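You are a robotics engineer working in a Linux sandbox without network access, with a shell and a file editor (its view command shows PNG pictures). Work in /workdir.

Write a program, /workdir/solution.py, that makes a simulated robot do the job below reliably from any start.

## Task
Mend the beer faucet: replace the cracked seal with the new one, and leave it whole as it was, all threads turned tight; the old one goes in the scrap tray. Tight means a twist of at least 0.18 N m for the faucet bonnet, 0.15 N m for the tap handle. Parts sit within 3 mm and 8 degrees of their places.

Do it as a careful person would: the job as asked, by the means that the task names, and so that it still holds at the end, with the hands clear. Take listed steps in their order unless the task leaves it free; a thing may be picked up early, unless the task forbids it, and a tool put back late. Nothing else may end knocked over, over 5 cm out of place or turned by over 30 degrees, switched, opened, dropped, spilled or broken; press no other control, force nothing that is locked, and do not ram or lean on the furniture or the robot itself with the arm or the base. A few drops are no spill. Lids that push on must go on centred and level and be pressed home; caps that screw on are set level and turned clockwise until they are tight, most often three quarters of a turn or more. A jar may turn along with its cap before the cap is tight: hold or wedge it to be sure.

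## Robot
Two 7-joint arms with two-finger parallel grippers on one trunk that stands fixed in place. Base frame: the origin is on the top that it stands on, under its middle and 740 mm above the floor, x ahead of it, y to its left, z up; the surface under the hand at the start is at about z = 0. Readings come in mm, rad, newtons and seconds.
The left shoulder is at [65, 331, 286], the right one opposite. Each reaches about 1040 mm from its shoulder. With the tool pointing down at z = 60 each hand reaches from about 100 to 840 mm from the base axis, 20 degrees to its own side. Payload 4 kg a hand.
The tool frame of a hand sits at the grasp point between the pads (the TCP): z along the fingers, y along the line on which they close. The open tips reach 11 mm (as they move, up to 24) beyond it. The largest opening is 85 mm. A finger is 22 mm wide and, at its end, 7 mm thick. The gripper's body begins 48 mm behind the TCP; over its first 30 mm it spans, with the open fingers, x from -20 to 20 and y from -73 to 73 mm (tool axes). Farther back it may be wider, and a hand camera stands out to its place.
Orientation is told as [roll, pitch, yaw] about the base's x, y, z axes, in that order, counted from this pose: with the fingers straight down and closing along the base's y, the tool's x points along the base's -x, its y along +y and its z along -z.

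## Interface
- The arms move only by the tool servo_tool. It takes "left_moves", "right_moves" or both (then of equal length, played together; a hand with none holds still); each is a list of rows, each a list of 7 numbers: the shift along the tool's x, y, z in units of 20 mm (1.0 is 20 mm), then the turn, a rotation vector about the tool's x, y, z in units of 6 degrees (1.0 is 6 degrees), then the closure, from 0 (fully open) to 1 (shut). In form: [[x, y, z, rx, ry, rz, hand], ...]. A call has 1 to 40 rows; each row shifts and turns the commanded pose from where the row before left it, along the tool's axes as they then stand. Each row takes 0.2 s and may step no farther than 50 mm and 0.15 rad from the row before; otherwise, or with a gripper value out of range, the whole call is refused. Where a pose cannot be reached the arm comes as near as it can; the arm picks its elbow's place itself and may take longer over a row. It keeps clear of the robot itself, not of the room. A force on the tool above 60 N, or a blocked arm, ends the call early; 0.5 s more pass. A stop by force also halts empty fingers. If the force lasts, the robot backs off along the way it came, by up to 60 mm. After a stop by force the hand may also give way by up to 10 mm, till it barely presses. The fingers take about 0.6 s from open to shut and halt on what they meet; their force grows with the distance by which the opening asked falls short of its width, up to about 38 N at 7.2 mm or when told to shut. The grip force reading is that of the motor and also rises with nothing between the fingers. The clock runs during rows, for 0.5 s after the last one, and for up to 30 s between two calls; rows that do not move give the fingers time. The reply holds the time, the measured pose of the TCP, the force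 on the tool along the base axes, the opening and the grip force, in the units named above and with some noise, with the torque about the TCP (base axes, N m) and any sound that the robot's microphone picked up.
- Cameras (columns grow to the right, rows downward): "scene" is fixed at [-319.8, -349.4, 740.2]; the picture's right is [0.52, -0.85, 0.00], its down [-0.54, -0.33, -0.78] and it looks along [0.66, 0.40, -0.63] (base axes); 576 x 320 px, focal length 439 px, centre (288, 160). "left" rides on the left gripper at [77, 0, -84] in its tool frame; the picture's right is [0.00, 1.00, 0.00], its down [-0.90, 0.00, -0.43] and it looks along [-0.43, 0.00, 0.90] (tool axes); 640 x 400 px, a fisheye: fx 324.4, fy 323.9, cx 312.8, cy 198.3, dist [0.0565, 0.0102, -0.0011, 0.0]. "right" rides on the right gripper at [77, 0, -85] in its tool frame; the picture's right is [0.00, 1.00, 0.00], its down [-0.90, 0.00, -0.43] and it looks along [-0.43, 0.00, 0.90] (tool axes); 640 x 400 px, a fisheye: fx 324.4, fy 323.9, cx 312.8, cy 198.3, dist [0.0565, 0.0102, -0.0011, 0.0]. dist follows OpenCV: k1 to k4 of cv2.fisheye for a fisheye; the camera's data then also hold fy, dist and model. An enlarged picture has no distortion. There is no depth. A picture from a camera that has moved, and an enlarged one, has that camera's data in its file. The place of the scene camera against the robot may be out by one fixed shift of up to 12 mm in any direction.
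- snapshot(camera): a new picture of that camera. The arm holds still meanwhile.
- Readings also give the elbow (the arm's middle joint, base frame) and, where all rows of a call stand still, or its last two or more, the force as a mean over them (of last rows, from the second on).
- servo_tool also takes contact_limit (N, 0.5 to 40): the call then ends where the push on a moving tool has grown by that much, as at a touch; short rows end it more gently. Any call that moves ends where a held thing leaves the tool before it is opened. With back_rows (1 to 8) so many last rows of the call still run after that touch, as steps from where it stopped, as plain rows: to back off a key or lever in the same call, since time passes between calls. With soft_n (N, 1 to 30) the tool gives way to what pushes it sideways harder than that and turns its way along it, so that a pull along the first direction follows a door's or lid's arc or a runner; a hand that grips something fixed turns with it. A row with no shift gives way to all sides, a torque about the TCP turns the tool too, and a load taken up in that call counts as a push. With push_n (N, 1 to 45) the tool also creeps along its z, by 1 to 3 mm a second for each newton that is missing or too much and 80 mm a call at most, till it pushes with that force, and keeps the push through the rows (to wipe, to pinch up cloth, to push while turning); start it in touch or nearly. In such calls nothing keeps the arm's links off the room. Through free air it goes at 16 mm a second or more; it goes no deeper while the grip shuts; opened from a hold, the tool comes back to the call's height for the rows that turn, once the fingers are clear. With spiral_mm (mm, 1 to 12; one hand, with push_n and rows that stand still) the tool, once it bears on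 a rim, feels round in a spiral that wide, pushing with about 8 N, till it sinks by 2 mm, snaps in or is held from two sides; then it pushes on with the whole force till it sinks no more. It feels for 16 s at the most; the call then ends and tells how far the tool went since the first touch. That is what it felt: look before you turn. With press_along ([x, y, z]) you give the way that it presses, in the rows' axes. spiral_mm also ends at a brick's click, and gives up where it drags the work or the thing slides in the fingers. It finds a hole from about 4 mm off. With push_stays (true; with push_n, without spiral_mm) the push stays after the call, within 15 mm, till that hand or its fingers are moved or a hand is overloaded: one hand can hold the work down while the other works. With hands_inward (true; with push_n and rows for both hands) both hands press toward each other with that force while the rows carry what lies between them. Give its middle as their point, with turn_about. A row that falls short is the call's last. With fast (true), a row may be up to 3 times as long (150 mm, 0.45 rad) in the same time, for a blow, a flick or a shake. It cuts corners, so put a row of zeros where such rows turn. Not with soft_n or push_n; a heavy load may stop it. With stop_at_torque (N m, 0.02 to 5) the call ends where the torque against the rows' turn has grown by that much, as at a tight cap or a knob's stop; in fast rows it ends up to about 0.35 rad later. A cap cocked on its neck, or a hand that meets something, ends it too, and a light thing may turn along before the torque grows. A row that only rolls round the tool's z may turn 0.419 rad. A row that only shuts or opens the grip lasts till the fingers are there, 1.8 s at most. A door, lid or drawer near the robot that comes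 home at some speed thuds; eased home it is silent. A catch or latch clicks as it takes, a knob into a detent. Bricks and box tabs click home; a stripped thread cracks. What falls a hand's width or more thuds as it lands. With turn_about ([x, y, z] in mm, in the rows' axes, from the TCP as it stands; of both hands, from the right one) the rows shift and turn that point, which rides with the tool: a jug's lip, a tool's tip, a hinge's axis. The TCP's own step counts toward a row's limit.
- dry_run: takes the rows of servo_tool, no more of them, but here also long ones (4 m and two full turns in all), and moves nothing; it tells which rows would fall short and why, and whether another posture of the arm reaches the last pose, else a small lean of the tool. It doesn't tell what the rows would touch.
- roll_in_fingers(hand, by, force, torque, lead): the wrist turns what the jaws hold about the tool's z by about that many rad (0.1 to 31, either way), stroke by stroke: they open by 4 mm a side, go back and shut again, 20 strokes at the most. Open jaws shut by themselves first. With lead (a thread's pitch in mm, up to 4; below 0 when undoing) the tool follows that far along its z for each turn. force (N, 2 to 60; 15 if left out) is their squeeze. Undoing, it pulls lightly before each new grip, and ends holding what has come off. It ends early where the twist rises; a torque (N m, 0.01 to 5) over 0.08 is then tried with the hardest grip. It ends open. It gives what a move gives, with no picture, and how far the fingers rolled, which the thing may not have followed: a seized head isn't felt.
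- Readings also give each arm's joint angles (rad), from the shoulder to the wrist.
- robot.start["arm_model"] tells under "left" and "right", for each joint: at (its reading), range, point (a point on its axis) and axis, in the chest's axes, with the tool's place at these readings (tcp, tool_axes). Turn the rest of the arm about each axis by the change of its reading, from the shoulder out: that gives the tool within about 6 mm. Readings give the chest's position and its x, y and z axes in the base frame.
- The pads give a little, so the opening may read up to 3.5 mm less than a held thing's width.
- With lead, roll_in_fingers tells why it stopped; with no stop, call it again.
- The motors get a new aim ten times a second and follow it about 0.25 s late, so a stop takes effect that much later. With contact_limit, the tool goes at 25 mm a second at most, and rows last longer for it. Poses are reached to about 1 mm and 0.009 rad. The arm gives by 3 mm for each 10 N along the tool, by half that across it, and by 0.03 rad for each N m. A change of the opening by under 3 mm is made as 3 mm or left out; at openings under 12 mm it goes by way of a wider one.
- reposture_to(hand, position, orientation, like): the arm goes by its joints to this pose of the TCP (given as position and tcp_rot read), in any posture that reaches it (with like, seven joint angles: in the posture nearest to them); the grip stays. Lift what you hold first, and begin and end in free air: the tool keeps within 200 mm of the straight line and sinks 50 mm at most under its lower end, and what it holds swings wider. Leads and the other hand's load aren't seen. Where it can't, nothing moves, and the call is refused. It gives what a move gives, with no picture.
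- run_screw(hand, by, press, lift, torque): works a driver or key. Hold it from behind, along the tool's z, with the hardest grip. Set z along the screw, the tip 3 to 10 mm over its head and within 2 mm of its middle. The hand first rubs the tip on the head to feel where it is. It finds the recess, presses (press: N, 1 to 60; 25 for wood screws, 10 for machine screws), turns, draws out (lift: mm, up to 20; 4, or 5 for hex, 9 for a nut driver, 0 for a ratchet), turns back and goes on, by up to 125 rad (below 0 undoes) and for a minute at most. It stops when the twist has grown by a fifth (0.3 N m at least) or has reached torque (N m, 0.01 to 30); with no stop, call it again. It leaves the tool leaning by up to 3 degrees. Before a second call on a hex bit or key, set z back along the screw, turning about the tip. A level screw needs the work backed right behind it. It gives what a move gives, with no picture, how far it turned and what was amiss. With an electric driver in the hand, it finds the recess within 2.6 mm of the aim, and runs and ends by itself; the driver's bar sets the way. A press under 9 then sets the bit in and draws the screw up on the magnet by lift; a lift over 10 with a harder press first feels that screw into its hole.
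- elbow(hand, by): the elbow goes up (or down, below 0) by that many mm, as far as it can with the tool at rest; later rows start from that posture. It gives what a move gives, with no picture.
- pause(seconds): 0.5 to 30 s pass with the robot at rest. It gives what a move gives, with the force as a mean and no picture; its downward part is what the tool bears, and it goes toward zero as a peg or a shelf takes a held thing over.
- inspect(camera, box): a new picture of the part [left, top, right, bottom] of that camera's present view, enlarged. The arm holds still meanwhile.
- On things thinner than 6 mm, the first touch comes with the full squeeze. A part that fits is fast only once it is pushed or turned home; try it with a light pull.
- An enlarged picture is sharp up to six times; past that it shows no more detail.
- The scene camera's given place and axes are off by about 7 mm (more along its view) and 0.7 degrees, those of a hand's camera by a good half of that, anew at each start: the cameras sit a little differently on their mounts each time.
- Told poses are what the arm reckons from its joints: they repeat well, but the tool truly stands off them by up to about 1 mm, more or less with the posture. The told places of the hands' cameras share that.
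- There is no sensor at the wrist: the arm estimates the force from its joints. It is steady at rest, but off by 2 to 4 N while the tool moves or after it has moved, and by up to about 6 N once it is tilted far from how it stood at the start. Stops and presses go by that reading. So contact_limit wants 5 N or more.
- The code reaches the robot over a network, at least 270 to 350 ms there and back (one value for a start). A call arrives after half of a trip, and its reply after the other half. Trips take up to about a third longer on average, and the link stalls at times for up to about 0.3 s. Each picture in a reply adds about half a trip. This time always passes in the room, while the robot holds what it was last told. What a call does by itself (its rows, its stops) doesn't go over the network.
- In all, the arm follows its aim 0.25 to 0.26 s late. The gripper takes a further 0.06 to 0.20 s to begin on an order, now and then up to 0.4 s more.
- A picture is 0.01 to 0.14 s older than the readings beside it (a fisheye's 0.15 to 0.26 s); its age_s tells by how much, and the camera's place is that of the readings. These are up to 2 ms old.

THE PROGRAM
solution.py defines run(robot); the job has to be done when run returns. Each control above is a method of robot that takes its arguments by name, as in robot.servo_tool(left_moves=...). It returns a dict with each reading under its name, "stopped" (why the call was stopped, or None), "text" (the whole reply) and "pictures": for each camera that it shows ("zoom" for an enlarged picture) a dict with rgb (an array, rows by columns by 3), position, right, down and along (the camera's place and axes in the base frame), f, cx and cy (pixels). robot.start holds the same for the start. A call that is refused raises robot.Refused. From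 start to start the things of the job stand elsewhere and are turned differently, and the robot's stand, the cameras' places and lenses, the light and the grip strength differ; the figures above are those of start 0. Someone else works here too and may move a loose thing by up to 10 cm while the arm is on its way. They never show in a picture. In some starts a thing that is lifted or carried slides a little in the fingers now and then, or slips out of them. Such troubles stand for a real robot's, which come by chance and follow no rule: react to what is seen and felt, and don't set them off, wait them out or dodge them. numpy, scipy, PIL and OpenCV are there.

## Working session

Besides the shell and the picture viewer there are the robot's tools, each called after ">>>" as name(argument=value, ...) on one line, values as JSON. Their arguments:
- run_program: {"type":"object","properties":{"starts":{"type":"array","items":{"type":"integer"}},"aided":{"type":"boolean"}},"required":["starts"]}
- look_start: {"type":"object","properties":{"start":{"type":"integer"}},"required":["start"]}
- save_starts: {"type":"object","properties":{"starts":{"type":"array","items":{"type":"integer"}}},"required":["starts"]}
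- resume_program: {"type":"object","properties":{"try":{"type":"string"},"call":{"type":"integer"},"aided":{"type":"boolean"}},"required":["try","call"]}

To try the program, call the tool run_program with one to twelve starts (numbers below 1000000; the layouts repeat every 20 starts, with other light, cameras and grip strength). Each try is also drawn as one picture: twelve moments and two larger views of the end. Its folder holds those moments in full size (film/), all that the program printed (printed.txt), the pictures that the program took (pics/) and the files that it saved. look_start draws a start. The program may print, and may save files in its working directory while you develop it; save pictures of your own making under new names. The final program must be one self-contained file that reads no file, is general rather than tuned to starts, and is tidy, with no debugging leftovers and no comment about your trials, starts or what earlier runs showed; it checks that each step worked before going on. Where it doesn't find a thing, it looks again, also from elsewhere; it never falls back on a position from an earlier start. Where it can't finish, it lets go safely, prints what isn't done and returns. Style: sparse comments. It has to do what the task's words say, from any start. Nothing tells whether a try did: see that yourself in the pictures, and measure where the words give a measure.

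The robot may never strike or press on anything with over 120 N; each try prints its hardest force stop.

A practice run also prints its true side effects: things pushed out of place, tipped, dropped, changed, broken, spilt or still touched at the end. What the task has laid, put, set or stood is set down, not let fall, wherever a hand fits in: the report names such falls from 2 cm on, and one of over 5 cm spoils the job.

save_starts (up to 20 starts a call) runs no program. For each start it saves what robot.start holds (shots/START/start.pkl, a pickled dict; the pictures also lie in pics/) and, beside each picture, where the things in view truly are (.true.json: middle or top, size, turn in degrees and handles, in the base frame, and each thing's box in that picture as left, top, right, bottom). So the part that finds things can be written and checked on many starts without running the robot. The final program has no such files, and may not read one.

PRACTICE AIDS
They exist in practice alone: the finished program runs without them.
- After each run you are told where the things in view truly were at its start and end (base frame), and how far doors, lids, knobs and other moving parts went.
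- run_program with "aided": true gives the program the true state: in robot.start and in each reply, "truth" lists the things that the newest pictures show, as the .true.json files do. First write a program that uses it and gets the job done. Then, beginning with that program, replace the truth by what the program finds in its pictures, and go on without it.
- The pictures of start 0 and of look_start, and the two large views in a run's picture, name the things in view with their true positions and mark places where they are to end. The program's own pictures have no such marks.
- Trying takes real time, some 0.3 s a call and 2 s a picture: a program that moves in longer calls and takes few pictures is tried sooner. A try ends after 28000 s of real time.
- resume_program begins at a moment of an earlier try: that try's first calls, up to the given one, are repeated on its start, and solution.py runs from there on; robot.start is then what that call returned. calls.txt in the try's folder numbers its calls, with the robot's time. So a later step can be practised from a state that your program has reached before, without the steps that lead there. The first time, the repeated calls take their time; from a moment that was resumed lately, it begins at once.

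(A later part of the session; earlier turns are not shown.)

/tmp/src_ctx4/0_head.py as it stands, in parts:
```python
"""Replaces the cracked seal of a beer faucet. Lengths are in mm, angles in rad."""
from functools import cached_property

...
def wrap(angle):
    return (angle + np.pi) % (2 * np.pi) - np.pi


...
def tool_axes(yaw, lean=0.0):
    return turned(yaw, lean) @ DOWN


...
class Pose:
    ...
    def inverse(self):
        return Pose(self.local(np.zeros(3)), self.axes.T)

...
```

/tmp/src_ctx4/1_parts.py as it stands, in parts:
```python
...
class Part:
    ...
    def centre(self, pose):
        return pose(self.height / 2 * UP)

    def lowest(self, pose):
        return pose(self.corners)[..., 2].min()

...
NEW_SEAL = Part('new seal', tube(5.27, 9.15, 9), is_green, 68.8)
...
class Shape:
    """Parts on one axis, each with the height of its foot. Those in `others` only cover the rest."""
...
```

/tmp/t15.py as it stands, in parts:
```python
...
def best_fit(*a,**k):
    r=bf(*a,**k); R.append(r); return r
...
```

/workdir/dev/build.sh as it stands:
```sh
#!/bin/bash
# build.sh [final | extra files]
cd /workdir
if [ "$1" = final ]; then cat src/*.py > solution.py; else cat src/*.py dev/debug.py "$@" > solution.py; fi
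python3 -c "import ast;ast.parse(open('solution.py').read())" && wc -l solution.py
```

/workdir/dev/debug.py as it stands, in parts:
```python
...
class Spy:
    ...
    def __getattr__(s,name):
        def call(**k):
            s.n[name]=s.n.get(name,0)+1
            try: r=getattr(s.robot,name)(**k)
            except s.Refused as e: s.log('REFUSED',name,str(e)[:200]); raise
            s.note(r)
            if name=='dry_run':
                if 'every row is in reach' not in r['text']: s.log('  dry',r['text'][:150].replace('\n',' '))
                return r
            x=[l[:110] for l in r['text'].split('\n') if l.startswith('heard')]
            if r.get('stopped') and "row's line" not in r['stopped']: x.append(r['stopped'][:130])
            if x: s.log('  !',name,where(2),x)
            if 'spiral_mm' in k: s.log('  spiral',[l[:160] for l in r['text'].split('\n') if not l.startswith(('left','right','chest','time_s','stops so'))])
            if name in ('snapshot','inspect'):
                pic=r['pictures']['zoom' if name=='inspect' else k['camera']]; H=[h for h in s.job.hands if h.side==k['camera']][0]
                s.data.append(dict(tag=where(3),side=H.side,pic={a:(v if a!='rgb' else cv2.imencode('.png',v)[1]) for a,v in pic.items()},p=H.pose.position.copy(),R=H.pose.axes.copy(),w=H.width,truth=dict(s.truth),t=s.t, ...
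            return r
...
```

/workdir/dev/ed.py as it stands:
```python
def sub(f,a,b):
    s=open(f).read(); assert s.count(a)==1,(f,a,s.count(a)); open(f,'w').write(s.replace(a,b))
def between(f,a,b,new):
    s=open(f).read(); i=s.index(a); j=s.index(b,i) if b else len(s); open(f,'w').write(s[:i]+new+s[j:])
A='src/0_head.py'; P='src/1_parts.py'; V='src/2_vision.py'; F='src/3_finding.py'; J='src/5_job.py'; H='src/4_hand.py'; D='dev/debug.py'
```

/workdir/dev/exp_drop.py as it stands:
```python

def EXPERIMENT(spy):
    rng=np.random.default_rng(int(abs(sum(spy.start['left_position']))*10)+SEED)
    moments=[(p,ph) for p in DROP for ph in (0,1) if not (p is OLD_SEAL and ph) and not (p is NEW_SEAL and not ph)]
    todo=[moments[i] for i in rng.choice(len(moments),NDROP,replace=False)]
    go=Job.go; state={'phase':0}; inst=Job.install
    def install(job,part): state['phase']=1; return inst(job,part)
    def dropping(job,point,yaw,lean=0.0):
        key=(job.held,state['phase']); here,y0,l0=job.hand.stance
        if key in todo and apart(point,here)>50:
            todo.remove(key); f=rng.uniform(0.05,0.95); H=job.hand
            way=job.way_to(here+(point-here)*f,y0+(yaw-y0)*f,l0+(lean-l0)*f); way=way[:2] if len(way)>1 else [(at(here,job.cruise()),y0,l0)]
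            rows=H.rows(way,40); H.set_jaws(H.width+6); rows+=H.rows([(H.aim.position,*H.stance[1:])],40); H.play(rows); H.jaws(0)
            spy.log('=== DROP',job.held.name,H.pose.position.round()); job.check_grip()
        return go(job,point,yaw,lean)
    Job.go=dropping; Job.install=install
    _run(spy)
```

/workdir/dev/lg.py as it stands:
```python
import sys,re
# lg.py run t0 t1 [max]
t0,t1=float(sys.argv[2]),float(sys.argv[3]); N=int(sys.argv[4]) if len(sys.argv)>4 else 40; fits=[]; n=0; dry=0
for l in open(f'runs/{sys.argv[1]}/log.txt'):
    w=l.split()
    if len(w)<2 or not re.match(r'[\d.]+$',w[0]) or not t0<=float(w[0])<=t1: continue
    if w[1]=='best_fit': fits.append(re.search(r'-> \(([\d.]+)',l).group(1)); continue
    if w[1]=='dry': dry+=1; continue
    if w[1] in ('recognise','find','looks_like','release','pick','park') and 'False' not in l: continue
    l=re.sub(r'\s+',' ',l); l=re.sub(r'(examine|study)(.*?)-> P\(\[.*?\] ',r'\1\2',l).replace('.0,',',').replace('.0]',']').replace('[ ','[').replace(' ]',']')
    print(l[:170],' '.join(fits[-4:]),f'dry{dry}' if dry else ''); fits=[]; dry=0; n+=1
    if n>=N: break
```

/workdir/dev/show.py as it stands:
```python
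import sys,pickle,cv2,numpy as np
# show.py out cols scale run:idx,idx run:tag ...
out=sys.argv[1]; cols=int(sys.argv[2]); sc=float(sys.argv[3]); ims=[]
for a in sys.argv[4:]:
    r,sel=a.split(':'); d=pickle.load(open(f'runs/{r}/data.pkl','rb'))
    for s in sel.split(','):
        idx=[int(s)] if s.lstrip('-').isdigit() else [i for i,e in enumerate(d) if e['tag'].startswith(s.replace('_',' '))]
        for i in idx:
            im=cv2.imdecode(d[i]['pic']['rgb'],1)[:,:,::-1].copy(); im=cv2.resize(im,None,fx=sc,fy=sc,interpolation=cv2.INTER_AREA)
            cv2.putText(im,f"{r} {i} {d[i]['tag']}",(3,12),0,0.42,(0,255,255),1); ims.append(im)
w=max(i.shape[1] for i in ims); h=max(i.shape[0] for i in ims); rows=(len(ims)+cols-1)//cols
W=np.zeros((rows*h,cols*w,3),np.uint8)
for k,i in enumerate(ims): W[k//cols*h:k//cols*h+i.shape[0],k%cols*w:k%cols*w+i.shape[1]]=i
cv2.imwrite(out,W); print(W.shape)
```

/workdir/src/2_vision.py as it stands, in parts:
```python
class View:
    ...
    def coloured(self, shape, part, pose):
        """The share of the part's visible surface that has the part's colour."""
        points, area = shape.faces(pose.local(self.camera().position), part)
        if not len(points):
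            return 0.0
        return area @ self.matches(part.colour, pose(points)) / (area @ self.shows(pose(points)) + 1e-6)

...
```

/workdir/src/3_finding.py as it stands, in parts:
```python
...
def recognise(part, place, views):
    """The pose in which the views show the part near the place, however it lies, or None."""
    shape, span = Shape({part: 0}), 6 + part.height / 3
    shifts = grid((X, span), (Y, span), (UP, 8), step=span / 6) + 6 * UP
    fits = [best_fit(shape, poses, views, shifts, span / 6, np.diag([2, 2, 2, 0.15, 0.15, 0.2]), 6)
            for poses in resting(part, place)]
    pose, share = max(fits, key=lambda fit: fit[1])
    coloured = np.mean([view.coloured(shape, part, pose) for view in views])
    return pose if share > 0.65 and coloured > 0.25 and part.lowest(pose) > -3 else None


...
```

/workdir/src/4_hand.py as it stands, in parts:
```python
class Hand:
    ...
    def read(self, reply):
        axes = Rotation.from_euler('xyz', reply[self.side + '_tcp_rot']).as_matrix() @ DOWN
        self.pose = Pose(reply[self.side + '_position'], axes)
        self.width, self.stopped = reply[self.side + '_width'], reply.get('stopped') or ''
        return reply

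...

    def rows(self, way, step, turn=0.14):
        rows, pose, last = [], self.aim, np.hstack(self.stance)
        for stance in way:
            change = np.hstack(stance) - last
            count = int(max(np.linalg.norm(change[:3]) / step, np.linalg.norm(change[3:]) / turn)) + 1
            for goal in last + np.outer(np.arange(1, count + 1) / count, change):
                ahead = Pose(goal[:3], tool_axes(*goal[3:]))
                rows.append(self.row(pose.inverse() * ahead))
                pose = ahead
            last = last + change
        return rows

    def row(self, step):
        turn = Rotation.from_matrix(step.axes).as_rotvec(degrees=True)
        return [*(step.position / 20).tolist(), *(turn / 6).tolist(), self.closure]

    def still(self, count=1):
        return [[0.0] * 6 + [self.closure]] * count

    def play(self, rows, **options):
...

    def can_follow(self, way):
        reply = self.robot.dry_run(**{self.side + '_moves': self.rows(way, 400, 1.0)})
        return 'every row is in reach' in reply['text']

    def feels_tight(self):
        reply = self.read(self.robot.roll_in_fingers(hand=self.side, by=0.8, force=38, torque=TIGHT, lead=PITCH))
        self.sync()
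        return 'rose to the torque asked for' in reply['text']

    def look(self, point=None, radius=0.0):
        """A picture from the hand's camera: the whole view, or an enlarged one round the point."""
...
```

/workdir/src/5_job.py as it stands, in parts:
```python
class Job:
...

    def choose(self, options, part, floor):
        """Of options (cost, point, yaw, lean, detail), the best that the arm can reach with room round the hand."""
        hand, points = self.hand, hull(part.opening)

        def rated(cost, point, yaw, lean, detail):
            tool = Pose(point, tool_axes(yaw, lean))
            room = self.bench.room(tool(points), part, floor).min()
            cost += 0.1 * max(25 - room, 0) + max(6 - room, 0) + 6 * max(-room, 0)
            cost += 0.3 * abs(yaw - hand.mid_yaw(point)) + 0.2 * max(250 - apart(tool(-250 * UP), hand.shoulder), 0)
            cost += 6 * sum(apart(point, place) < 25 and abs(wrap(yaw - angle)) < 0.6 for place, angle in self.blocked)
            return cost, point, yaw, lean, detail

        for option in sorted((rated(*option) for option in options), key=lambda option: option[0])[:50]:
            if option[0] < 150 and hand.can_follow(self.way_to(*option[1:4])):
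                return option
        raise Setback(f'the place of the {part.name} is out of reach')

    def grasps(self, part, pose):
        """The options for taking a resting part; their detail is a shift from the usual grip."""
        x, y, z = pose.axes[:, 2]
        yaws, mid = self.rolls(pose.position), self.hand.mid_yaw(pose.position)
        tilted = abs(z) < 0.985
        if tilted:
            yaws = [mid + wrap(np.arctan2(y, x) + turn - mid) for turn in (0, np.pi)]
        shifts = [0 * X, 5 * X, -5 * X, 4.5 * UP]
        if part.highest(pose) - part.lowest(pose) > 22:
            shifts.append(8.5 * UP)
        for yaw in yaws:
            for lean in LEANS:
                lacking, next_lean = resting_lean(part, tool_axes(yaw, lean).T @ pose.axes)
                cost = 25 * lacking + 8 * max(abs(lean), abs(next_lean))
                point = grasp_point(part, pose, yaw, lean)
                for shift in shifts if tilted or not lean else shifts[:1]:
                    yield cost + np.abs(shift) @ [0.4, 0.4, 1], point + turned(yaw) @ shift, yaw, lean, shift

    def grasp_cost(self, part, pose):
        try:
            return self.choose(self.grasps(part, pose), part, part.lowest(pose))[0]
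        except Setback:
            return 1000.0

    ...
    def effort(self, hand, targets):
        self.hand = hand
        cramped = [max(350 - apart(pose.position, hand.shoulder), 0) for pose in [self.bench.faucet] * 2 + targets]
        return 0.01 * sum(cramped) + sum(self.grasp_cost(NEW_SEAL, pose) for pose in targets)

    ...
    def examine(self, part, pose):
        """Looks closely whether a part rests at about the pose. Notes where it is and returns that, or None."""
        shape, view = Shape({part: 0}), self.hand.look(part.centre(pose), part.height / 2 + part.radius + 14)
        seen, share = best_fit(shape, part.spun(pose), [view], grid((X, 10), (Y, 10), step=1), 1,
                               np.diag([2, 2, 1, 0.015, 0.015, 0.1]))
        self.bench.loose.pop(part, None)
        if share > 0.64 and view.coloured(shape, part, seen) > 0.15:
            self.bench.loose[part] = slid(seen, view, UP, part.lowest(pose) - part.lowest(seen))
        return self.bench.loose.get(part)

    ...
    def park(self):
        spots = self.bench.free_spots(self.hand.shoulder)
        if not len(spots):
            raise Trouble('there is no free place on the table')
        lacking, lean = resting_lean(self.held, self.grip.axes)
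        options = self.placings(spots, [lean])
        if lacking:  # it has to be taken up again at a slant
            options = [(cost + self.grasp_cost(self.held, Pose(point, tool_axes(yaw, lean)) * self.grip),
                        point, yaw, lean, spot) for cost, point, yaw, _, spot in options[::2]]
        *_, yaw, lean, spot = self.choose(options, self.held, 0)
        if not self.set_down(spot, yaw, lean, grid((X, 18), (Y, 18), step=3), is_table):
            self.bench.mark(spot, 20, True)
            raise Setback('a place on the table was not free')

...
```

>>> run_program(starts=[2,3,8,17,18,19], aided=true)

```text
start 2: the program ran to its end; ended at 1004 s after 528 calls; force stops 0; side effects: none; picture: runs/019_start2/film.png
truly, at the start (base frame, mm): new seal middle [403.0, 67.0, 5.0], turned 86.0 degrees; brass ferrule middle [340.0, 77.0, 96.0], turned -180.0 degrees; faucet bonnet middle [340.0, 77.0, 77.0], turned -180.0 degrees; tap handle middle [340.0, 77.0, 136.0], turned -180.0 degrees; scrap top [506.0, 88.0, 4.0], turned -153.0 degrees; faucet leaflet middle [424.0, -208.0, 133.0], turned -172.0 degrees; scrap tray middle [506.0, 88.0, 11.0], turned -153.0 degrees; peg block middle [150.0, 30.0, 12.0], turned -180.0 degrees; long brown tile middle [655.0, -28.0, 6.0], turned -180.0 degrees; short white tile middle [625.0, 105.0, 6.0], turned -90.0 degrees; short black tile middle [670.0, 30.0, 6.0], turned -180.0 degrees
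truly, at the end (base frame, mm): friction ring middle [340.0, 77.0, 82.0], turned 180.0 degrees; brass ferrule middle [233.0, 22.0, 6.0], turned 47.0 degrees; faucet bonnet middle [472.0, 271.0, 13.0], turned 100.0 degrees; tap handle middle [371.0, 193.0, 34.0], turned -117.0 degrees; cracked seal middle [505.0, 88.0, 9.0], turned 163.0 degrees; scrap top [506.0, 88.0, 4.0], turned -153.0 degrees; wiring chart middle [370.0, -506.0, 133.0], turned 0.0 degrees
Stopped: too many tries failed. Not done: fit the bonnet; fit the ferrule; fit the handle; check that the crac

start 3: the program ran to its end; ended at 777 s after 371 calls; force stops 0; side effects: none; picture: runs/019_start3/film.png
truly, at the start (base frame, mm): new seal middle [71.0, -187.0, 5.0], turned -29.0 degrees; brass ferrule middle [223.0, -160.0, 96.0], turned -90.0 degrees; faucet bonnet middle [223.0, -160.0, 77.0], turned -90.0 degrees; tap handle middle [223.0, -160.0, 136.0], turned -90.0 degrees; scrap top [157.0, -5.0, 4.0], turned -94.0 degrees; faucet leaflet middle [555.0, -183.0, 133.0], turned -89.0 degrees; peg block middle [270.0, -350.0, 12.0], turned -90.0 degrees
truly, at the end (base frame, mm): brass ferrule middle [223.0, -161.0, 96.0], turned 132.0 degrees; faucet bonnet middle [223.0, -160.0, 77.0], turned -111.0 degrees; tap handle middle [223.0, -160.0, 136.0], turned 162.0 degrees; cracked seal middle [158.0, -8.0, 9.0], turned -19.0 degrees; scrap top [157.0, -5.0, 4.0], turned -94.0 degrees; mosaic sample middle [449.0, 440.0, 77.0], turned -90.0 degrees; laying grid middle [235.0, 440.0, 8.0], turned -90.0 degrees
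The faucet is mended.

start 8: the program ran to its end; ended at 10126 s after 27002 calls; force stops 0; side effects: none; picture: runs/019_start8/film.png
truly, at the start (base frame, mm): new seal middle [43.0, -111.0, 5.0], turned 61.0 degrees; brass ferrule middle [173.0, -10.0, 96.0], turned -90.0 degrees; faucet bonnet middle [173.0, -10.0, 77.0], turned -90.0 degrees; tap handle middle [173.0, -10.0, 136.0], turned -90.0 degrees; scrap top [209.0, 174.0, 4.0], turned -102.0 degrees; faucet leaflet middle [484.0, -82.0, 133.0], turned -88.0 degrees; long brown tile middle [278.0, 305.0, 6.0], turned -90.0 degrees; peg block middle [220.0, -200.0, 12.0], turned -90.0 degrees; scrap tray middle [209.0, 174.0, 11.0], turned -102.0 degrees; short black tile middle [220.0, 320.0, 6.0], turned -90.0 degrees
truly, at the end (base frame, mm): new seal middle [173.0, -10.0, 74.0], turned 95.0 degrees; friction ring middle [173.0, -10.0, 82.0], turned -92.0 degrees; brass ferrule middle [121.0, -121.0, 6.0], turned 128.0 degrees; faucet bonnet middle [69.0, 27.0, 15.0], turned -89.0 degrees; tap handle middle [229.0, -117.0, 34.0], turned -73.0 degrees; cracked seal middle [212.0, 171.0, 9.0], turned -37.0 degrees; scrap top [209.0, 174.0, 4.0], turned -102.0 degrees; mosaic sample middle [399.0, 590.0, 77.0], turned -90.0 degrees
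Stopped: too many tries failed. Not done: fit the bonnet; fit the ferrule; fit the handle; check that the crac
While setting a part down: the place of the bonnet is out of reach.
While setting a part down: the place of the bonnet is out of reach.
While setting a part down: the place of the bonnet is out of reach.

start 17: the program ran to its end; ended at 825 s after 965 calls; force stops 0; side effects: none; picture: runs/019_start17/film.png
truly, at the start (base frame, mm): new seal middle [147.0, -78.0, 5.0], turned 73.0 degrees; brass ferrule middle [173.0, -10.0, 96.0], turned -90.0 degrees; faucet bonnet middle [173.0, -10.0, 77.0], turned -90.0 degrees; tap handle middle [173.0, -10.0, 136.0], turned -90.0 degrees; scrap top [131.0, 117.0, 4.0], turned -96.0 degrees; faucet leaflet middle [482.0, -30.0, 133.0], turned -88.0 degrees; long brown tile middle [278.0, 305.0, 6.0], turned -90.0 degrees; short black tile middle [220.0, 320.0, 6.0], turned -90.0 degrees; peg block middle [220.0, -200.0, 12.0], turned -90.0 degrees; square black tile middle [255.0, 405.0, 6.0], turned -90.0 degrees
truly, at the end (base frame, mm): brass ferrule middle [307.0, -17.0, 6.0], turned 171.0 degrees; faucet bonnet middle [115.0, -124.0, 15.0], turned 22.0 degrees; tap handle middle [222.0, -120.0, 34.0], turned -76.0 degrees; scrap top [106.0, 127.0, 4.0], turned -107.0 degrees; peg block middle [220.0, -200.0, 12.0], turned -90.0 degrees; scrap tray middle [106.0, 127.0, 11.0], turned -107.0 degrees; faucet leaflet middle [482.0, -30.0, 133.0], turned -88.0 degrees
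Stopped: too many tries failed. Not done: fit the bonnet; fit the ferrule; fit the handle; check that the crac
While setting a part down: the place of the bonnet is out of reach.
While setting a part down: the place of the bonnet is out of reach.
While setting a part down: the place of the bonnet is out of reach.
^^^^^^^^^^^
  File "solution.py", line 679, in play
    self.read(self.robot.servo_tool(**{self.side + '_moves

start 18: the program ran to its end; ended at 961 s after 693 calls; force stops 0; side effects: none; picture: runs/019_start18/film.png
truly, at the start (base frame, mm): new seal middle [337.0, 11.0, 5.0], turned 96.0 degrees; brass ferrule middle [223.0, 40.0, 96.0], turned -90.0 degrees; faucet bonnet middle [223.0, 40.0, 77.0], turned -90.0 degrees; tap handle middle [223.0, 40.0, 136.0], turned -90.0 degrees; scrap top [92.0, 125.0, 4.0], turned 72.0 degrees; faucet leaflet middle [488.0, 65.0, 133.0], turned -93.0 degrees; long brown tile middle [328.0, 355.0, 6.0], turned -90.0 degrees; short white tile middle [195.0, 325.0, 6.0], turned 0.0 degrees; short black tile middle [270.0, 370.0, 6.0], turned -90.0 degrees; peg block middle [270.0, -150.0, 12.0], turned -90.0 degrees; small teal tile middle [190.0, 384.0, 6.0], turned -90.0 degrees
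truly, at the end (base frame, mm): new seal middle [224.0, 39.0, 73.0], turned 37.0 degrees; brass ferrule middle [223.0, 40.0, 96.0], turned 132.0 degrees; faucet bonnet middle [223.0, 40.0, 77.0], turned 175.0 degrees; tap handle middle [223.0, 40.0, 136.0], turned -92.0 degrees; cracked seal middle [94.0, 124.0, 9.0], turned 4.0 degrees; scrap top [92.0, 125.0, 4.0], turned 72.0 degrees; mosaic sample middle [449.0, 640.0, 77.0], turned -90.0 degrees; square black tile middle [305.0, 455.0, 6.0], turned -90.0 degrees
The faucet is mended.

start 19: the program ran to its end; ended at 966 s after 593 calls; force stops 0; side effects: none; picture: runs/019_start19/film.png
truly, at the start (base frame, mm): new seal middle [347.0, -53.0, 5.0], turned -162.0 degrees; brass ferrule middle [223.0, 40.0, 96.0], turned -90.0 degrees; faucet bonnet middle [223.0, 40.0, 77.0], turned -90.0 degrees; tap handle middle [223.0, 40.0, 136.0], turned -90.0 degrees; scrap top [210.0, 213.0, 4.0], turned -121.0 degrees; faucet leaflet middle [518.0, 5.0, 133.0], turned -91.0 degrees; long brown tile middle [328.0, 355.0, 6.0], turned -90.0 degrees; peg block middle [270.0, -150.0, 12.0], turned -90.0 degrees; short black tile middle [270.0, 370.0, 6.0], turned -90.0 degrees; scrap tray middle [210.0, 213.0, 11.0], turned -121.0 degrees; short white tile middle [195.0, 325.0, 6.0], turned 0.0 degrees; square black tile middle [305.0, 455.0, 6.0], turned -90.0 degrees; small teal tile middle [190.0, 384.0, 6.0], turned -90.0 degrees
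truly, at the end (base frame, mm): new seal middle [224.0, 40.0, 73.0], turned -137.0 degrees; brass ferrule middle [223.0, 40.0, 96.0], turned 133.0 degrees; faucet bonnet middle [223.0, 40.0, 77.0], turned -77.0 degrees; tap handle middle [223.0, 40.0, 136.0], turned -109.0 degrees; cracked seal middle [213.0, 211.0, 9.0], turned -10.0 degrees; scrap top [210.0, 213.0, 4.0], turned -121.0 degrees; mosaic sample middle [449.0, 640.0, 77.0], turned -90.0 degrees; square black tile middle [305.0, 455.0, 6.0], turned -90.0 degrees
The faucet is mended.
```

```bash
cd /workdir; grep -h "DROP" runs/019_*/log.txt | tr '\n' ';'; echo; for s in 2 8 17; do echo "## $s"; grep SETBACK runs/019_start$s/log.txt | cut -c1-90 | head -8; done; tail -22 runs/019_start17/log.txt | cut -c1-200
```

```text
 427.5 === DROP bonnet [186.   4. 165.]; 184.0 === DROP handle [130. -15. 189.]; 285.0 === DROP bonnet [237. 122. 164.]; 181.3 === DROP handle [250. -13. 189.]; 278.0 === DROP bonnet [195.  22. 164.]; 423.9 === DROP bonnet [392. 124. 164.]; 241.4 === DROP bonnet [ 312. -160.  165.]; 542.4 === DROP handle [ 191. -214.  189.]; 250.7 === DROP bonnet [212. -10. 165.];
## 2
 350.9 SETBACK put_on the new seal had to be gripped anew
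 425.4 SETBACK put_on the bonnet left the fingers
 477.0 SETBACK pick the bonnet is not as it was last seen
 529.1 SETBACK pick the bonnet is not as it was last seen
 581.1 SETBACK pick the bonnet is not as it was last seen
 631.6 SETBACK pick the bonnet is not as it was last seen
 682.9 SETBACK pick the bonnet is not as it was last seen
 734.4 SETBACK pick the bonnet is not as it was last seen
## 8
 252.4 SETBACK set_down the bonnet left the fingers
 422.6 SETBACK choose the place of the bonnet is out of reach
 422.6 SETBACK choose the place of the bonnet is out of reach
 422.6 SETBACK choose the place of the bonnet is out of reach
 422.6 SETBACK choose the place of the bonnet is out of reach
 422.6 SETBACK choose the place of the bonnet is out of reach
 422.6 SETBACK choose the place of the bonnet is out of reach
 422.6 SETBACK choose the place of the bonnet is out of reach
## 17
 283.9 SETBACK set_down the friction ring left the fingers
 428.9 SETBACK put_on the bonnet left the fingers
 443.1 SETBACK on_stem the bonnet is not on the stem
 567.6 SETBACK put_on the bonnet had to be gripped anew
 585.1 SETBACK choose the place of the bonnet is out of reach
 585.1 SETBACK choose the place of the bonnet is out of reach
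 585.1 SETBACK choose the place of the bonnet is out of reach
 585.1 SETBACK choose the place of the bonnet is out of reach
    job.withdraw()
    ~~~~~~~~~~~~^^
  File "solution.py", line 1304, in withdraw
    hand.move((at(here, max(here[2], 260)), yaw, lean), (hand.rest, hand.mid_yaw(hand.rest), 0))
    ~~~~~~~~~^^^^^^^^^^^^^^^^^^^^^^^^^^^^^^^^^^^^^^^^^^^^^^^^^^^^^^^^^^^^^^^^^^^^^^^^^^^^^^^^^^^
  File "solution.py", line 696, in move
    if not self.play(self.rows(way, 40)):
           ~~~~~~~~~^^^^^^^^^^^^^^^^^^^^
  File "solution.py", line 679, in play
    self.read(self.robot.servo_tool(**{self.side + '_moves': rows[i:i + 40]}, **options))
              ~~~~~~~~~~~~~~~~~~~~~^^^^^^^^^^^^^^^^^^^^^^^^^^^^^^^^^^^^^^^^^^^^^^^^^^^^^
  File "solution.py", line 1337, in call
    try: r=getattr(s.robot,name)(**k)
           ~~~~~~~~~~~~~~~~~~~~~^^^^^
           ~~~~~~~~~~~~^^
Refused: row 1 steps farther than a row can; nothing moved

 824.7 {'servo_tool': 170, 'reposture_to': 2, 'snapshot': 34, 'dry_run': 710, 'inspect': 49} cpu 60
```

```bash
cd /workdir && python3 dev/lg.py 019_start17 280 345 12; echo; python3 dev/lg.py 019_start17 470 900 34 | grep -v "out of reach"; grep -m3 REFUSED runs/019_start17/log.txt; grep " dry " runs/019_start17/log.txt | tail -3
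```

```text
 282.4 ! servo_tool move go ['heard: thud', 'stopped in row 7 (left hand): the held thing left the tool; the commanded pose is now the measured one']   
 283.9 SETBACK set_down the friction ring left the fingers   
 317.2 study friction ring z[0. -0. 1.]) c[325.8 -89.9 4.8] at [324. -91. 0.] true [326, -89, 4] t0 #41  1.00 0.37 
 317.2 remove friction ring -> #41   
 326.4 on_stem cracked seal -> 68.80 true [172, -10, 74] t0 #42  0.93 
 332.6 descend -> tcp [172.8 -11.4 94.3] #42   
 335.8 hold cracked seal -> grip P([0. -0. 25.5] z[-0. 0. -1.]) w17.3 at [173.1 -11.7 80.9] true [172, -10, 81] t0 #42   
 338.9 take_off cracked seal -> grip P([0. -0. 25.5] z[-0. 0. -1.]) w17.3 at [172.6 -10.8 136.6] #42   
 338.9 choose cracked seal -> (2.92, [136.6 112.5 31.], -3.35, -0.26, [131.4 113.6 4.]) #42   

 476.5 study bonnet z[0.03 -1. -0.]) c[354.3 62.5 15.8] at [357. 62. 0.] true [353, 63, 15] t90 #72  0.42 0.75 0.79 0.38 
 476.5 choose bonnet -> (81.17, [354.3 62.5 31.], -4.68, 0, [0. 0. 4.5]) #72   
 489.6 examine bonnet z[0.06 -1. -0.01]) c[353.8 62.4 15.9] true [353, 63, 15] t90 #73  0.87 
 493.2 descend -> tcp [353.5 61.9 62.3] #73   
 493.2 examine bonnet z[0.05 -1. -0.01]) c[353.6 62.5 15.9] true [353, 63, 15] t90 #74  0.91 
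 496.4 descend -> tcp [353.7 62.6 30.2] #74   
 496.4 examine bonnet z[0.05 -1. -0.]) c[353.9 62.5 15.8] true [353, 63, 15] t90 #75  0.94 
 499.1 hold bonnet -> grip P([-13.3 0. 14.8] z[1. -0. 0.01]) w29.3 at [353.5 62.4 15.8] true [353, 63, 15] t90 #75   
 499.1 choose bonnet -> (7.84, [123.1 -121.2 29.6], -4.31, 0.01, [123. -121. 0.]) #75   dry55
 558.1 measure_grip bonnet -> grip P([-13.4 0.9 14.8] z[1. 0. 0.]) w29.3 at [122.5 -121.2 54.9] true [123, -120, 54] t90 #78  0.96 
 567.6 examine bonnet z[0.39 -0.92 -0.01]) c[120. -122. 14.8] true [120, -121, 15] t90 #79  0.85 
 567.6 set_down -> True #79   
 567.6 SETBACK put_on the bonnet had to be gripped anew   
 567.6 choose bonnet -> (7.68, [124.1 -131.9 26.2], -7.46, 0.79, [0. 0. 0.]) #79   
 576.2 examine bonnet z[0.39 -0.92 0.]) c[119.6 -122.7 14.8] true [120, -121, 15] t90 #80  0.83 
 579.6 descend -> tcp [124.1 -132.4 61.] #80   
 579.6 examine bonnet z[0.39 -0.92 -0.]) c[119.3 -122.6 14.8] true [120, -121, 15] t90 #81  0.81 
 583.0 descend -> tcp [124.4 -131.8 25.5] #81   
 583.0 examine bonnet z[0.38 -0.92 -0.]) c[119.8 -122.3 14.8] true [120, -121, 15] t90 #82  0.91 
 585.1 hold bonnet -> grip P([8.9 0. 24.6] z[-0.71 -0. -0.71]) w29.3 at [120.2 -122.1 14.8] true [120, -121, 15] t90 #82   
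 824.7 REFUSED servo_tool row 1 steps farther than a row can; nothing moved   
 824.7 Traceback (most recent call last):   
 824.7 REFUSED servo_tool row 1 steps farther than a row can; nothing moved
 585.1   dry left hand would fall short: row 1, 4 (row 1: joint 3, 6, 7 at its end (1 is at the shoulder); short by 9.0 mm and 0.0 rad; another posture of the arm 
 585.1   dry left hand would fall short: row 1 (row 1: joint 3, 6, 7 at its end (1 is at the shoulder); short by 9.0 mm and 0.0 rad; another posture of the arm rea
 585.1   dry left hand would fall short: row 1, 4 (row 1: joint 3, 6, 7 at its end (1 is at the shoulder); short by 9.0 mm and 0.0 rad; another posture of the arm 
```

```bash
cd /workdir && python3 dev/lg.py 019_start2 300 530 32; echo; python3 dev/lg.py 019_start8 400 423 8;  grep " dry " runs/019_start8/log.txt | cut -c14-110 | sed 's/[0-9]\+/N/g' | sort | uniq -c | sort -rn | head -5
```

```text
 301.8 hold cracked seal -> grip P([0.1 -0. 25.5] z[0. 0. -1.]) w18.4 at [340.6 78.1 80.3] true [341, 78, 81] t0 #36   
 304.8 take_off cracked seal -> grip P([0.1 -0. 25.5] z[0. 0. -1.]) w18.4 at [340.8 78. 135.9] #36   
 304.8 choose cracked seal -> (0.60, [505.1 89.7 29.5], -4.16, 0, [505.2 89.6 4.]) #36   
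 311.1 measure_grip cracked seal -> grip P([-0.9 -1. 25.5] z[0.01 -0. -1.]) w18.4 at [505.4 91.2 47.9] true [505, 90, 49] t0 #39  0.90 
 320.9 examine cracked seal z[0.01 -0.01 1.]) c[505.9 88.5 8.6] true [505, 88, 9] t0 #40  0.96 
 320.9 set_down -> True #40   
 320.9 scrap cracked seal -> #40   
 320.9 choose new seal -> (8.36, [406.8 67.8 27.5], -3.27, -0.26, [0. 0. 0.]) #40   
 326.8 examine new seal z[0.01 0. 1.]) c[404.2 67.5 4.6] true [403, 67, 5] t0 #41  0.98 
 330.3 descend -> tcp [406.3 67.6 43.] #41   
 330.3 examine new seal z[0.01 0. 1.]) c[404.4 67.2 4.6] true [403, 67, 5] t0 #42  0.98 
 333.0 descend -> tcp [406.9 66.9 27.1] #42   
 333.0 examine new seal z[0.01 0. 1.]) c[404.2 67.2 4.6] true [403, 67, 5] t0 #43  0.96 
 335.0 hold new seal -> grip P([4.4 0. 27.1] z[-0.25 -0. -0.97]) w18.4 at [404.2 67. 4.6] true [403, 67, 5] t0 #43   
 335.0 choose new seal -> (2.15, [446.2 -20.1 27.3], -3.62, -0.25, [444. -19. 0.]) #43   
 341.3 measure_grip new seal -> grip P([4.2 -1.1 27.1] z[-0.25 0. -0.97]) w18.4 at [444.7 -17.8 44.4] true [444, -19, 44] t0 #46  0.94 
 350.9 examine new seal z[0.01 -0. 1.]) c[444. -19. 4.6] true [443, -20, 5] t0 #47  0.98 
 350.9 set_down -> True #47   
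 350.9 SETBACK put_on the new seal had to be gripped anew   
 350.9 choose new seal -> (0.13, [444. -19. 25.5], -3.88, 0, [0. 0. 0.]) #47   
 356.1 examine new seal z[0.01 -0.01 1.]) c[444.2 -18.8 4.6] true [443, -20, 5] t0 #48  0.99 
 359.6 descend -> tcp [443.8 -18.8 41.1] #48   
 359.6 examine new seal z[0.01 -0.01 1.]) c[444.1 -18.8 4.6] true [443, -20, 5] t0 #49  0.97 
 362.1 descend -> tcp [444.2 -19.5 25.5] #49   
 362.1 examine new seal z[0.01 -0.01 1.]) c[444.1 -18.6 4.6] true [443, -20, 5] t0 #50  0.98 
 364.3 hold new seal -> grip P([-0.7 0. 25.4] z[0.01 -0. -1.]) w17.3 at [443.8 -19. 4.6] true [444, -19, 5] t0 #50   
 367.6 measure_grip new seal -> grip P([-0.4 -1. 25.4] z[0.01 -0.01 -1.]) w17.3 at [341.2 79.3 135.8] true [340, 79, 136] t0 #51  0.93 
 375.6 put_on new seal -> tcp [340.5 76.9 94.5] #51   
 377.0 on_stem new seal -> 68.80 true [340, 77, 74] t0 #52  0.96 
 377.0 install new seal -> #52   
 377.0 choose friction ring -> (0.94, [341.7 -55.2 25.5], -5.39, 0, [0. 0. 0.]) #52   
 383.4 examine friction ring z[0. -0.01 1.]) c[341.8 -55.4 4.1] true [341, -56, 4] t0 #53  0.99 

 406.3 put_on friction ring -> tcp [171.8 -9.4 103.5] #55   
 407.8 on_stem friction ring -> 78 true [173, -10, 82] t0 #56  0.97 
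 407.8 install friction ring -> #56   
 407.8 choose bonnet -> (52.35, [74. 25.8 27.1], -3.13, -0.52, [0. 0. 0.]) #56   
 413.6 examine bonnet z[-1. -0.03 0.02]) c[66.4 24.5 14.3] true [69, 24, 15] t90 #57  0.83 
 417.1 descend -> tcp [74.2 25.4 61.6] #57   
 417.1 examine bonnet z[-1. -0.03 0.]) c[66.2 24.9 14.1] true [69, 24, 15] t90 #58  0.81 
 420.4 descend -> tcp [73.9 25. 26.8] #58   
   8970 left hand would fall short: row N (row N: the arm would meet the robot's body; short by N.N mm 
   7005 left hand would fall short: row N, N (row N: the arm would meet the robot's body; short by N.N 
   3990 left hand would fall short: row N, N, N (row N: the arm would meet the robot's body; short by N
   2610 left hand would fall short: row N, N, N, N (row N: the arm would meet the robot's body; short by 
   1890 left hand would fall short: row N, N, N, N, N, N (row N: the arm would meet the robot's body; sho
```

```bash
cd /workdir && python3 dev/lg.py 019_start2 424 590 12; python3 dev/show.py /tmp/v/a.png 4 0.6 019_start2:68,69,70,71,72,73,74,75
```

```text
 425.4 SETBACK put_on the bonnet left the fingers   
 458.6 study bonnet z[-0. 0. -1.]) c[472.9 271.4 13.7] at [474. 278. 0.] true [472, 271, 13] t180 #70  0.49 0.31 0.30 0.77 
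 458.6 choose bonnet -> (31.32, [479.9 270.4 26.8], -3.28, -0.79, [0. 0. 0.]) #70   
 473.5 examine bonnet z[-0. 0. -1.]) c[473.4 271.1 13.7] true [472, 271, 13] t180 #71  0.85 
 477.0 descend -> tcp [480.6 270.4 58.2] #71   
 477.0 examine bonnet -> true [472, 271, 13] t180 #72  0.86 
 477.0 SETBACK pick the bonnet is not as it was last seen   
 510.6 study bonnet z[0. 0. -1.]) c[472.9 271.5 13.8] at [474. 275. 0.] true [472, 271, 13] t180 #82  0.64 0.31 0.31 0.79 
 510.6 choose bonnet -> (31.32, [479.9 270.5 26.9], -3.28, -0.79, [0. 0. 0.]) #82   
 525.6 examine bonnet z[-0. 0. -1.]) c[474. 271.2 13.8] true [472, 271, 13] t180 #83  0.84 
 529.1 descend -> tcp [480.9 270.8 58.8] #83   
 529.1 examine bonnet -> true [472, 271, 13] t180 #84  0.88 
(768, 1536, 3)
```

View /tmp/v/a.png

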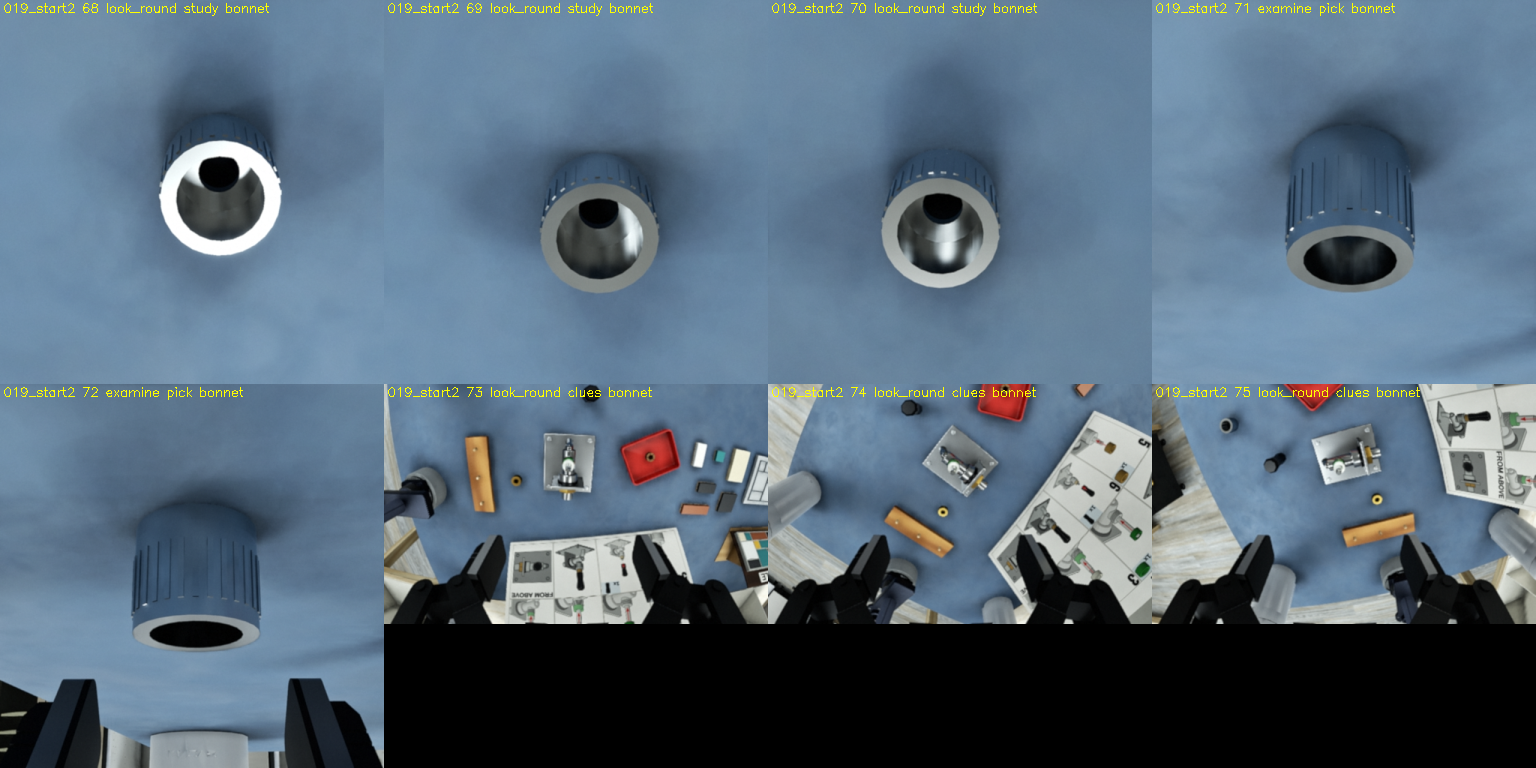

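```bash
cd /workdir && python3 - <<'E'
exec(open('dev/ed.py').read())
sub(A,"from functools import","import re\nfrom functools import")
sub(J,"if share > 0.64 and view.coloured(shape, part, seen) > 0.15:","if share > 0.64:")
sub(J,'''        shape, view = Shape({part: 0}), self.hand.look(part.centre(pose), part.height / 2 + part.radius + 14)
        seen, share = best_fit(shape, part.spun''','''        view = self.hand.look(part.centre(pose), part.height / 2 + part.radius + 14)
        seen, share = best_fit(Shape({part: 0}), part.spun''')
sub(F,"coloured > 0.25 and","coloured > 0.18 and")
between(H,"    def rows(self","    def still(",'''    def rows(self, way, step, turn=0.14):
        rows, pose, last = [], self.aim, np.hstack(self.stance)
        for stance in way:
            change = np.hstack(stance) - last
            count = int(max(np.linalg.norm(change[:3]) / step, np.linalg.norm(change[3:]) / turn)) + 1
            for goal in last + np.outer(np.arange(1, count + 1) / count, change):
                ahead = Pose(goal[:3], tool_axes(*goal[3:]))
                stride = pose.inverse() * ahead
                parts = int(Rotation.from_matrix(stride.axes).magnitude() / (turn + 0.005)) + 1
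                rows += [self.row(stride, 1 / parts)] * parts
                pose = ahead
            last = last + change
        return rows

    def row(self, step, share=1.0):
        turn = Rotation.from_matrix(step.axes).as_rotvec(degrees=True)
        return [*(share * step.position / 20).tolist(), *(share * turn / 6).tolist(), self.closure]

''')
between(H,"    def can_follow(","    def feels_tight",'''    def can_follow(self, way):
        """Whether the arm can go along the stances. On the first of several legs, a lift, it may fall short."""
        text = self.robot.dry_run(**{self.side + '_moves': self.rows(way, 400, 1.0)})['text']
        short = re.search(r'would fall short: row (\\d+) \\(', text)
        return 'every row is in reach' in text or bool(short and short[1] == '1' and len(way) > 1)

''')
sub(J,"    def choose(self, options, part, floor):","    def choose(self, options, part, floor, tries=40):")
sub(J,"key=lambda option: option[0])[:50]:","key=lambda option: option[0])[:tries]:")
sub(J,'''    def grasp_cost(self, part, pose):
        try:
            return self.choose(self.grasps(part, pose), part, part.lowest(pose))[0]''','''    def grasp_cost(self, part, pose, tries):
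        try:
            return self.choose(self.grasps(part, pose), part, part.lowest(pose), tries)[0]''')
sub(J,"self.grasp_cost(NEW_SEAL, pose)","self.grasp_cost(NEW_SEAL, pose, 40)")
sub(J,"tool_axes(yaw, lean)) * self.grip),\n","tool_axes(yaw, lean)) * self.grip, 3),\n")
sub(J,"            yaws = [mid + wrap(np.arctan2(y, x) + turn - mid) for turn in (0, np.pi)]\n","            yaws = [mid + roll for roll in wrap(np.arctan2(y, x) + np.array([0, np.pi]) - mid) if abs(roll) < 2.6]\n")
E
grep -h " dry " runs/019_*/log.txt | sed 's/.*would fall short: //' | cut -d'(' -f1 | sort | uniq -c | sort -rn | head; grep -h " dry " runs/019_*/log.txt | grep -v "would fall" | head -3;  sed -n '/def withdraw/,$p' src/5_job.py | head -20
```

```text
   9294 row 1 
   4875 row 1, 2 
   2280 row 1, 2, 3 
   1890 row 1, 2, 3, 4, 5, 6 
   1710 row 1, 2, 3, 4 
   1704 row 1, 3 
   1185 row 1, 2, 3, 4, 5, 6, 7 
   1140 row 1, 2, 3, 4, 5 
   1107 row 1, 3, 4 
    375 row 1, 2, 5, 6 
    def withdraw(self):
        """Sets down what is still held and takes the hand clear."""
        hand = self.hand
        for _ in range(3):
            try:
                if self.held:
                    self.park()
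            except (Setback, Trouble, self.robot.Refused) as reason:
                print(f'While setting a part down: {reason}.')
        if self.held:
            hand.feel(at(hand.aim.position, TIP))
            self.release()
        here, yaw, lean = hand.stance
        hand.move((at(here, max(here[2], 260)), yaw, lean), (hand.rest, hand.mid_yaw(hand.rest), 0))


def run(robot):
    job = Job(robot)
    steps = [(f'take off the {part.name}', job.remove, part) for part in (HANDLE, FERRULE, BONNET, RING)]
    steps += [('put the cracked seal in the scrap tray', job.scrap, OLD_SEAL)]
```

```bash
cd /workdir && python3 - <<'E'
exec(open('dev/ed.py').read())
between(H,"    def rows(self","    def still(",'''    def rows(self, way, step, turn=0.135):
        rows, pose, last = [], self.aim, np.hstack(self.stance)
        square = Pose(pose.position, tool_axes(*last[3:]))
        askew = Rotation.from_matrix(pose.axes.T @ square.axes).magnitude()
        if askew > 0.014:
            count = int(askew / turn) + 1
            rows, pose = [self.row(pose.inverse() * square, 1 / count)] * count, square
        for stance in way:
            change = np.hstack(stance) - last
            count = int(max(np.linalg.norm(change[:3]) / step, np.linalg.norm(change[3:]) / turn)) + 1
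            for goal in last + np.outer(np.arange(1, count + 1) / count, change):
                ahead = Pose(goal[:3], tool_axes(*goal[3:]))
                rows.append(self.row(pose.inverse() * ahead))
                pose = ahead
            last = last + change
        return rows

    def row(self, step, share=1.0):
        turn = Rotation.from_matrix(step.axes).as_rotvec(degrees=True)
        return [*(share * step.position / 20).tolist(), *(share * turn / 6).tolist(), self.closure]

''')
sub(H,'''        short = re.search(r'would fall short: row (\\d+) \\(', text)
        return 'every row is in reach' in text or bool(short and short[1] == '1' and len(way) > 1)
''','''        lift = len(self.rows(way[:1], 400, 1.0))
        return 'every row is in reach' in text or len(way) > 1 and f'fall short: row {lift} (' in text
''')
sub(A,"import re\n","")
sub(D,"            s.n[name]=s.n.get(name,0)+1\n","            s.n[name]=s.n.get(name,0)+1\n            if sum(s.n.values())>2500: raise RuntimeError('too many calls')\n")
E
echo "SEED,NDROP,DROP=1,2,[HANDLE,BONNET]" > /tmp/cfg.py; dev/build.sh dev/exp_drop.py /tmp/cfg.py
```

```text
1427 solution.py
```

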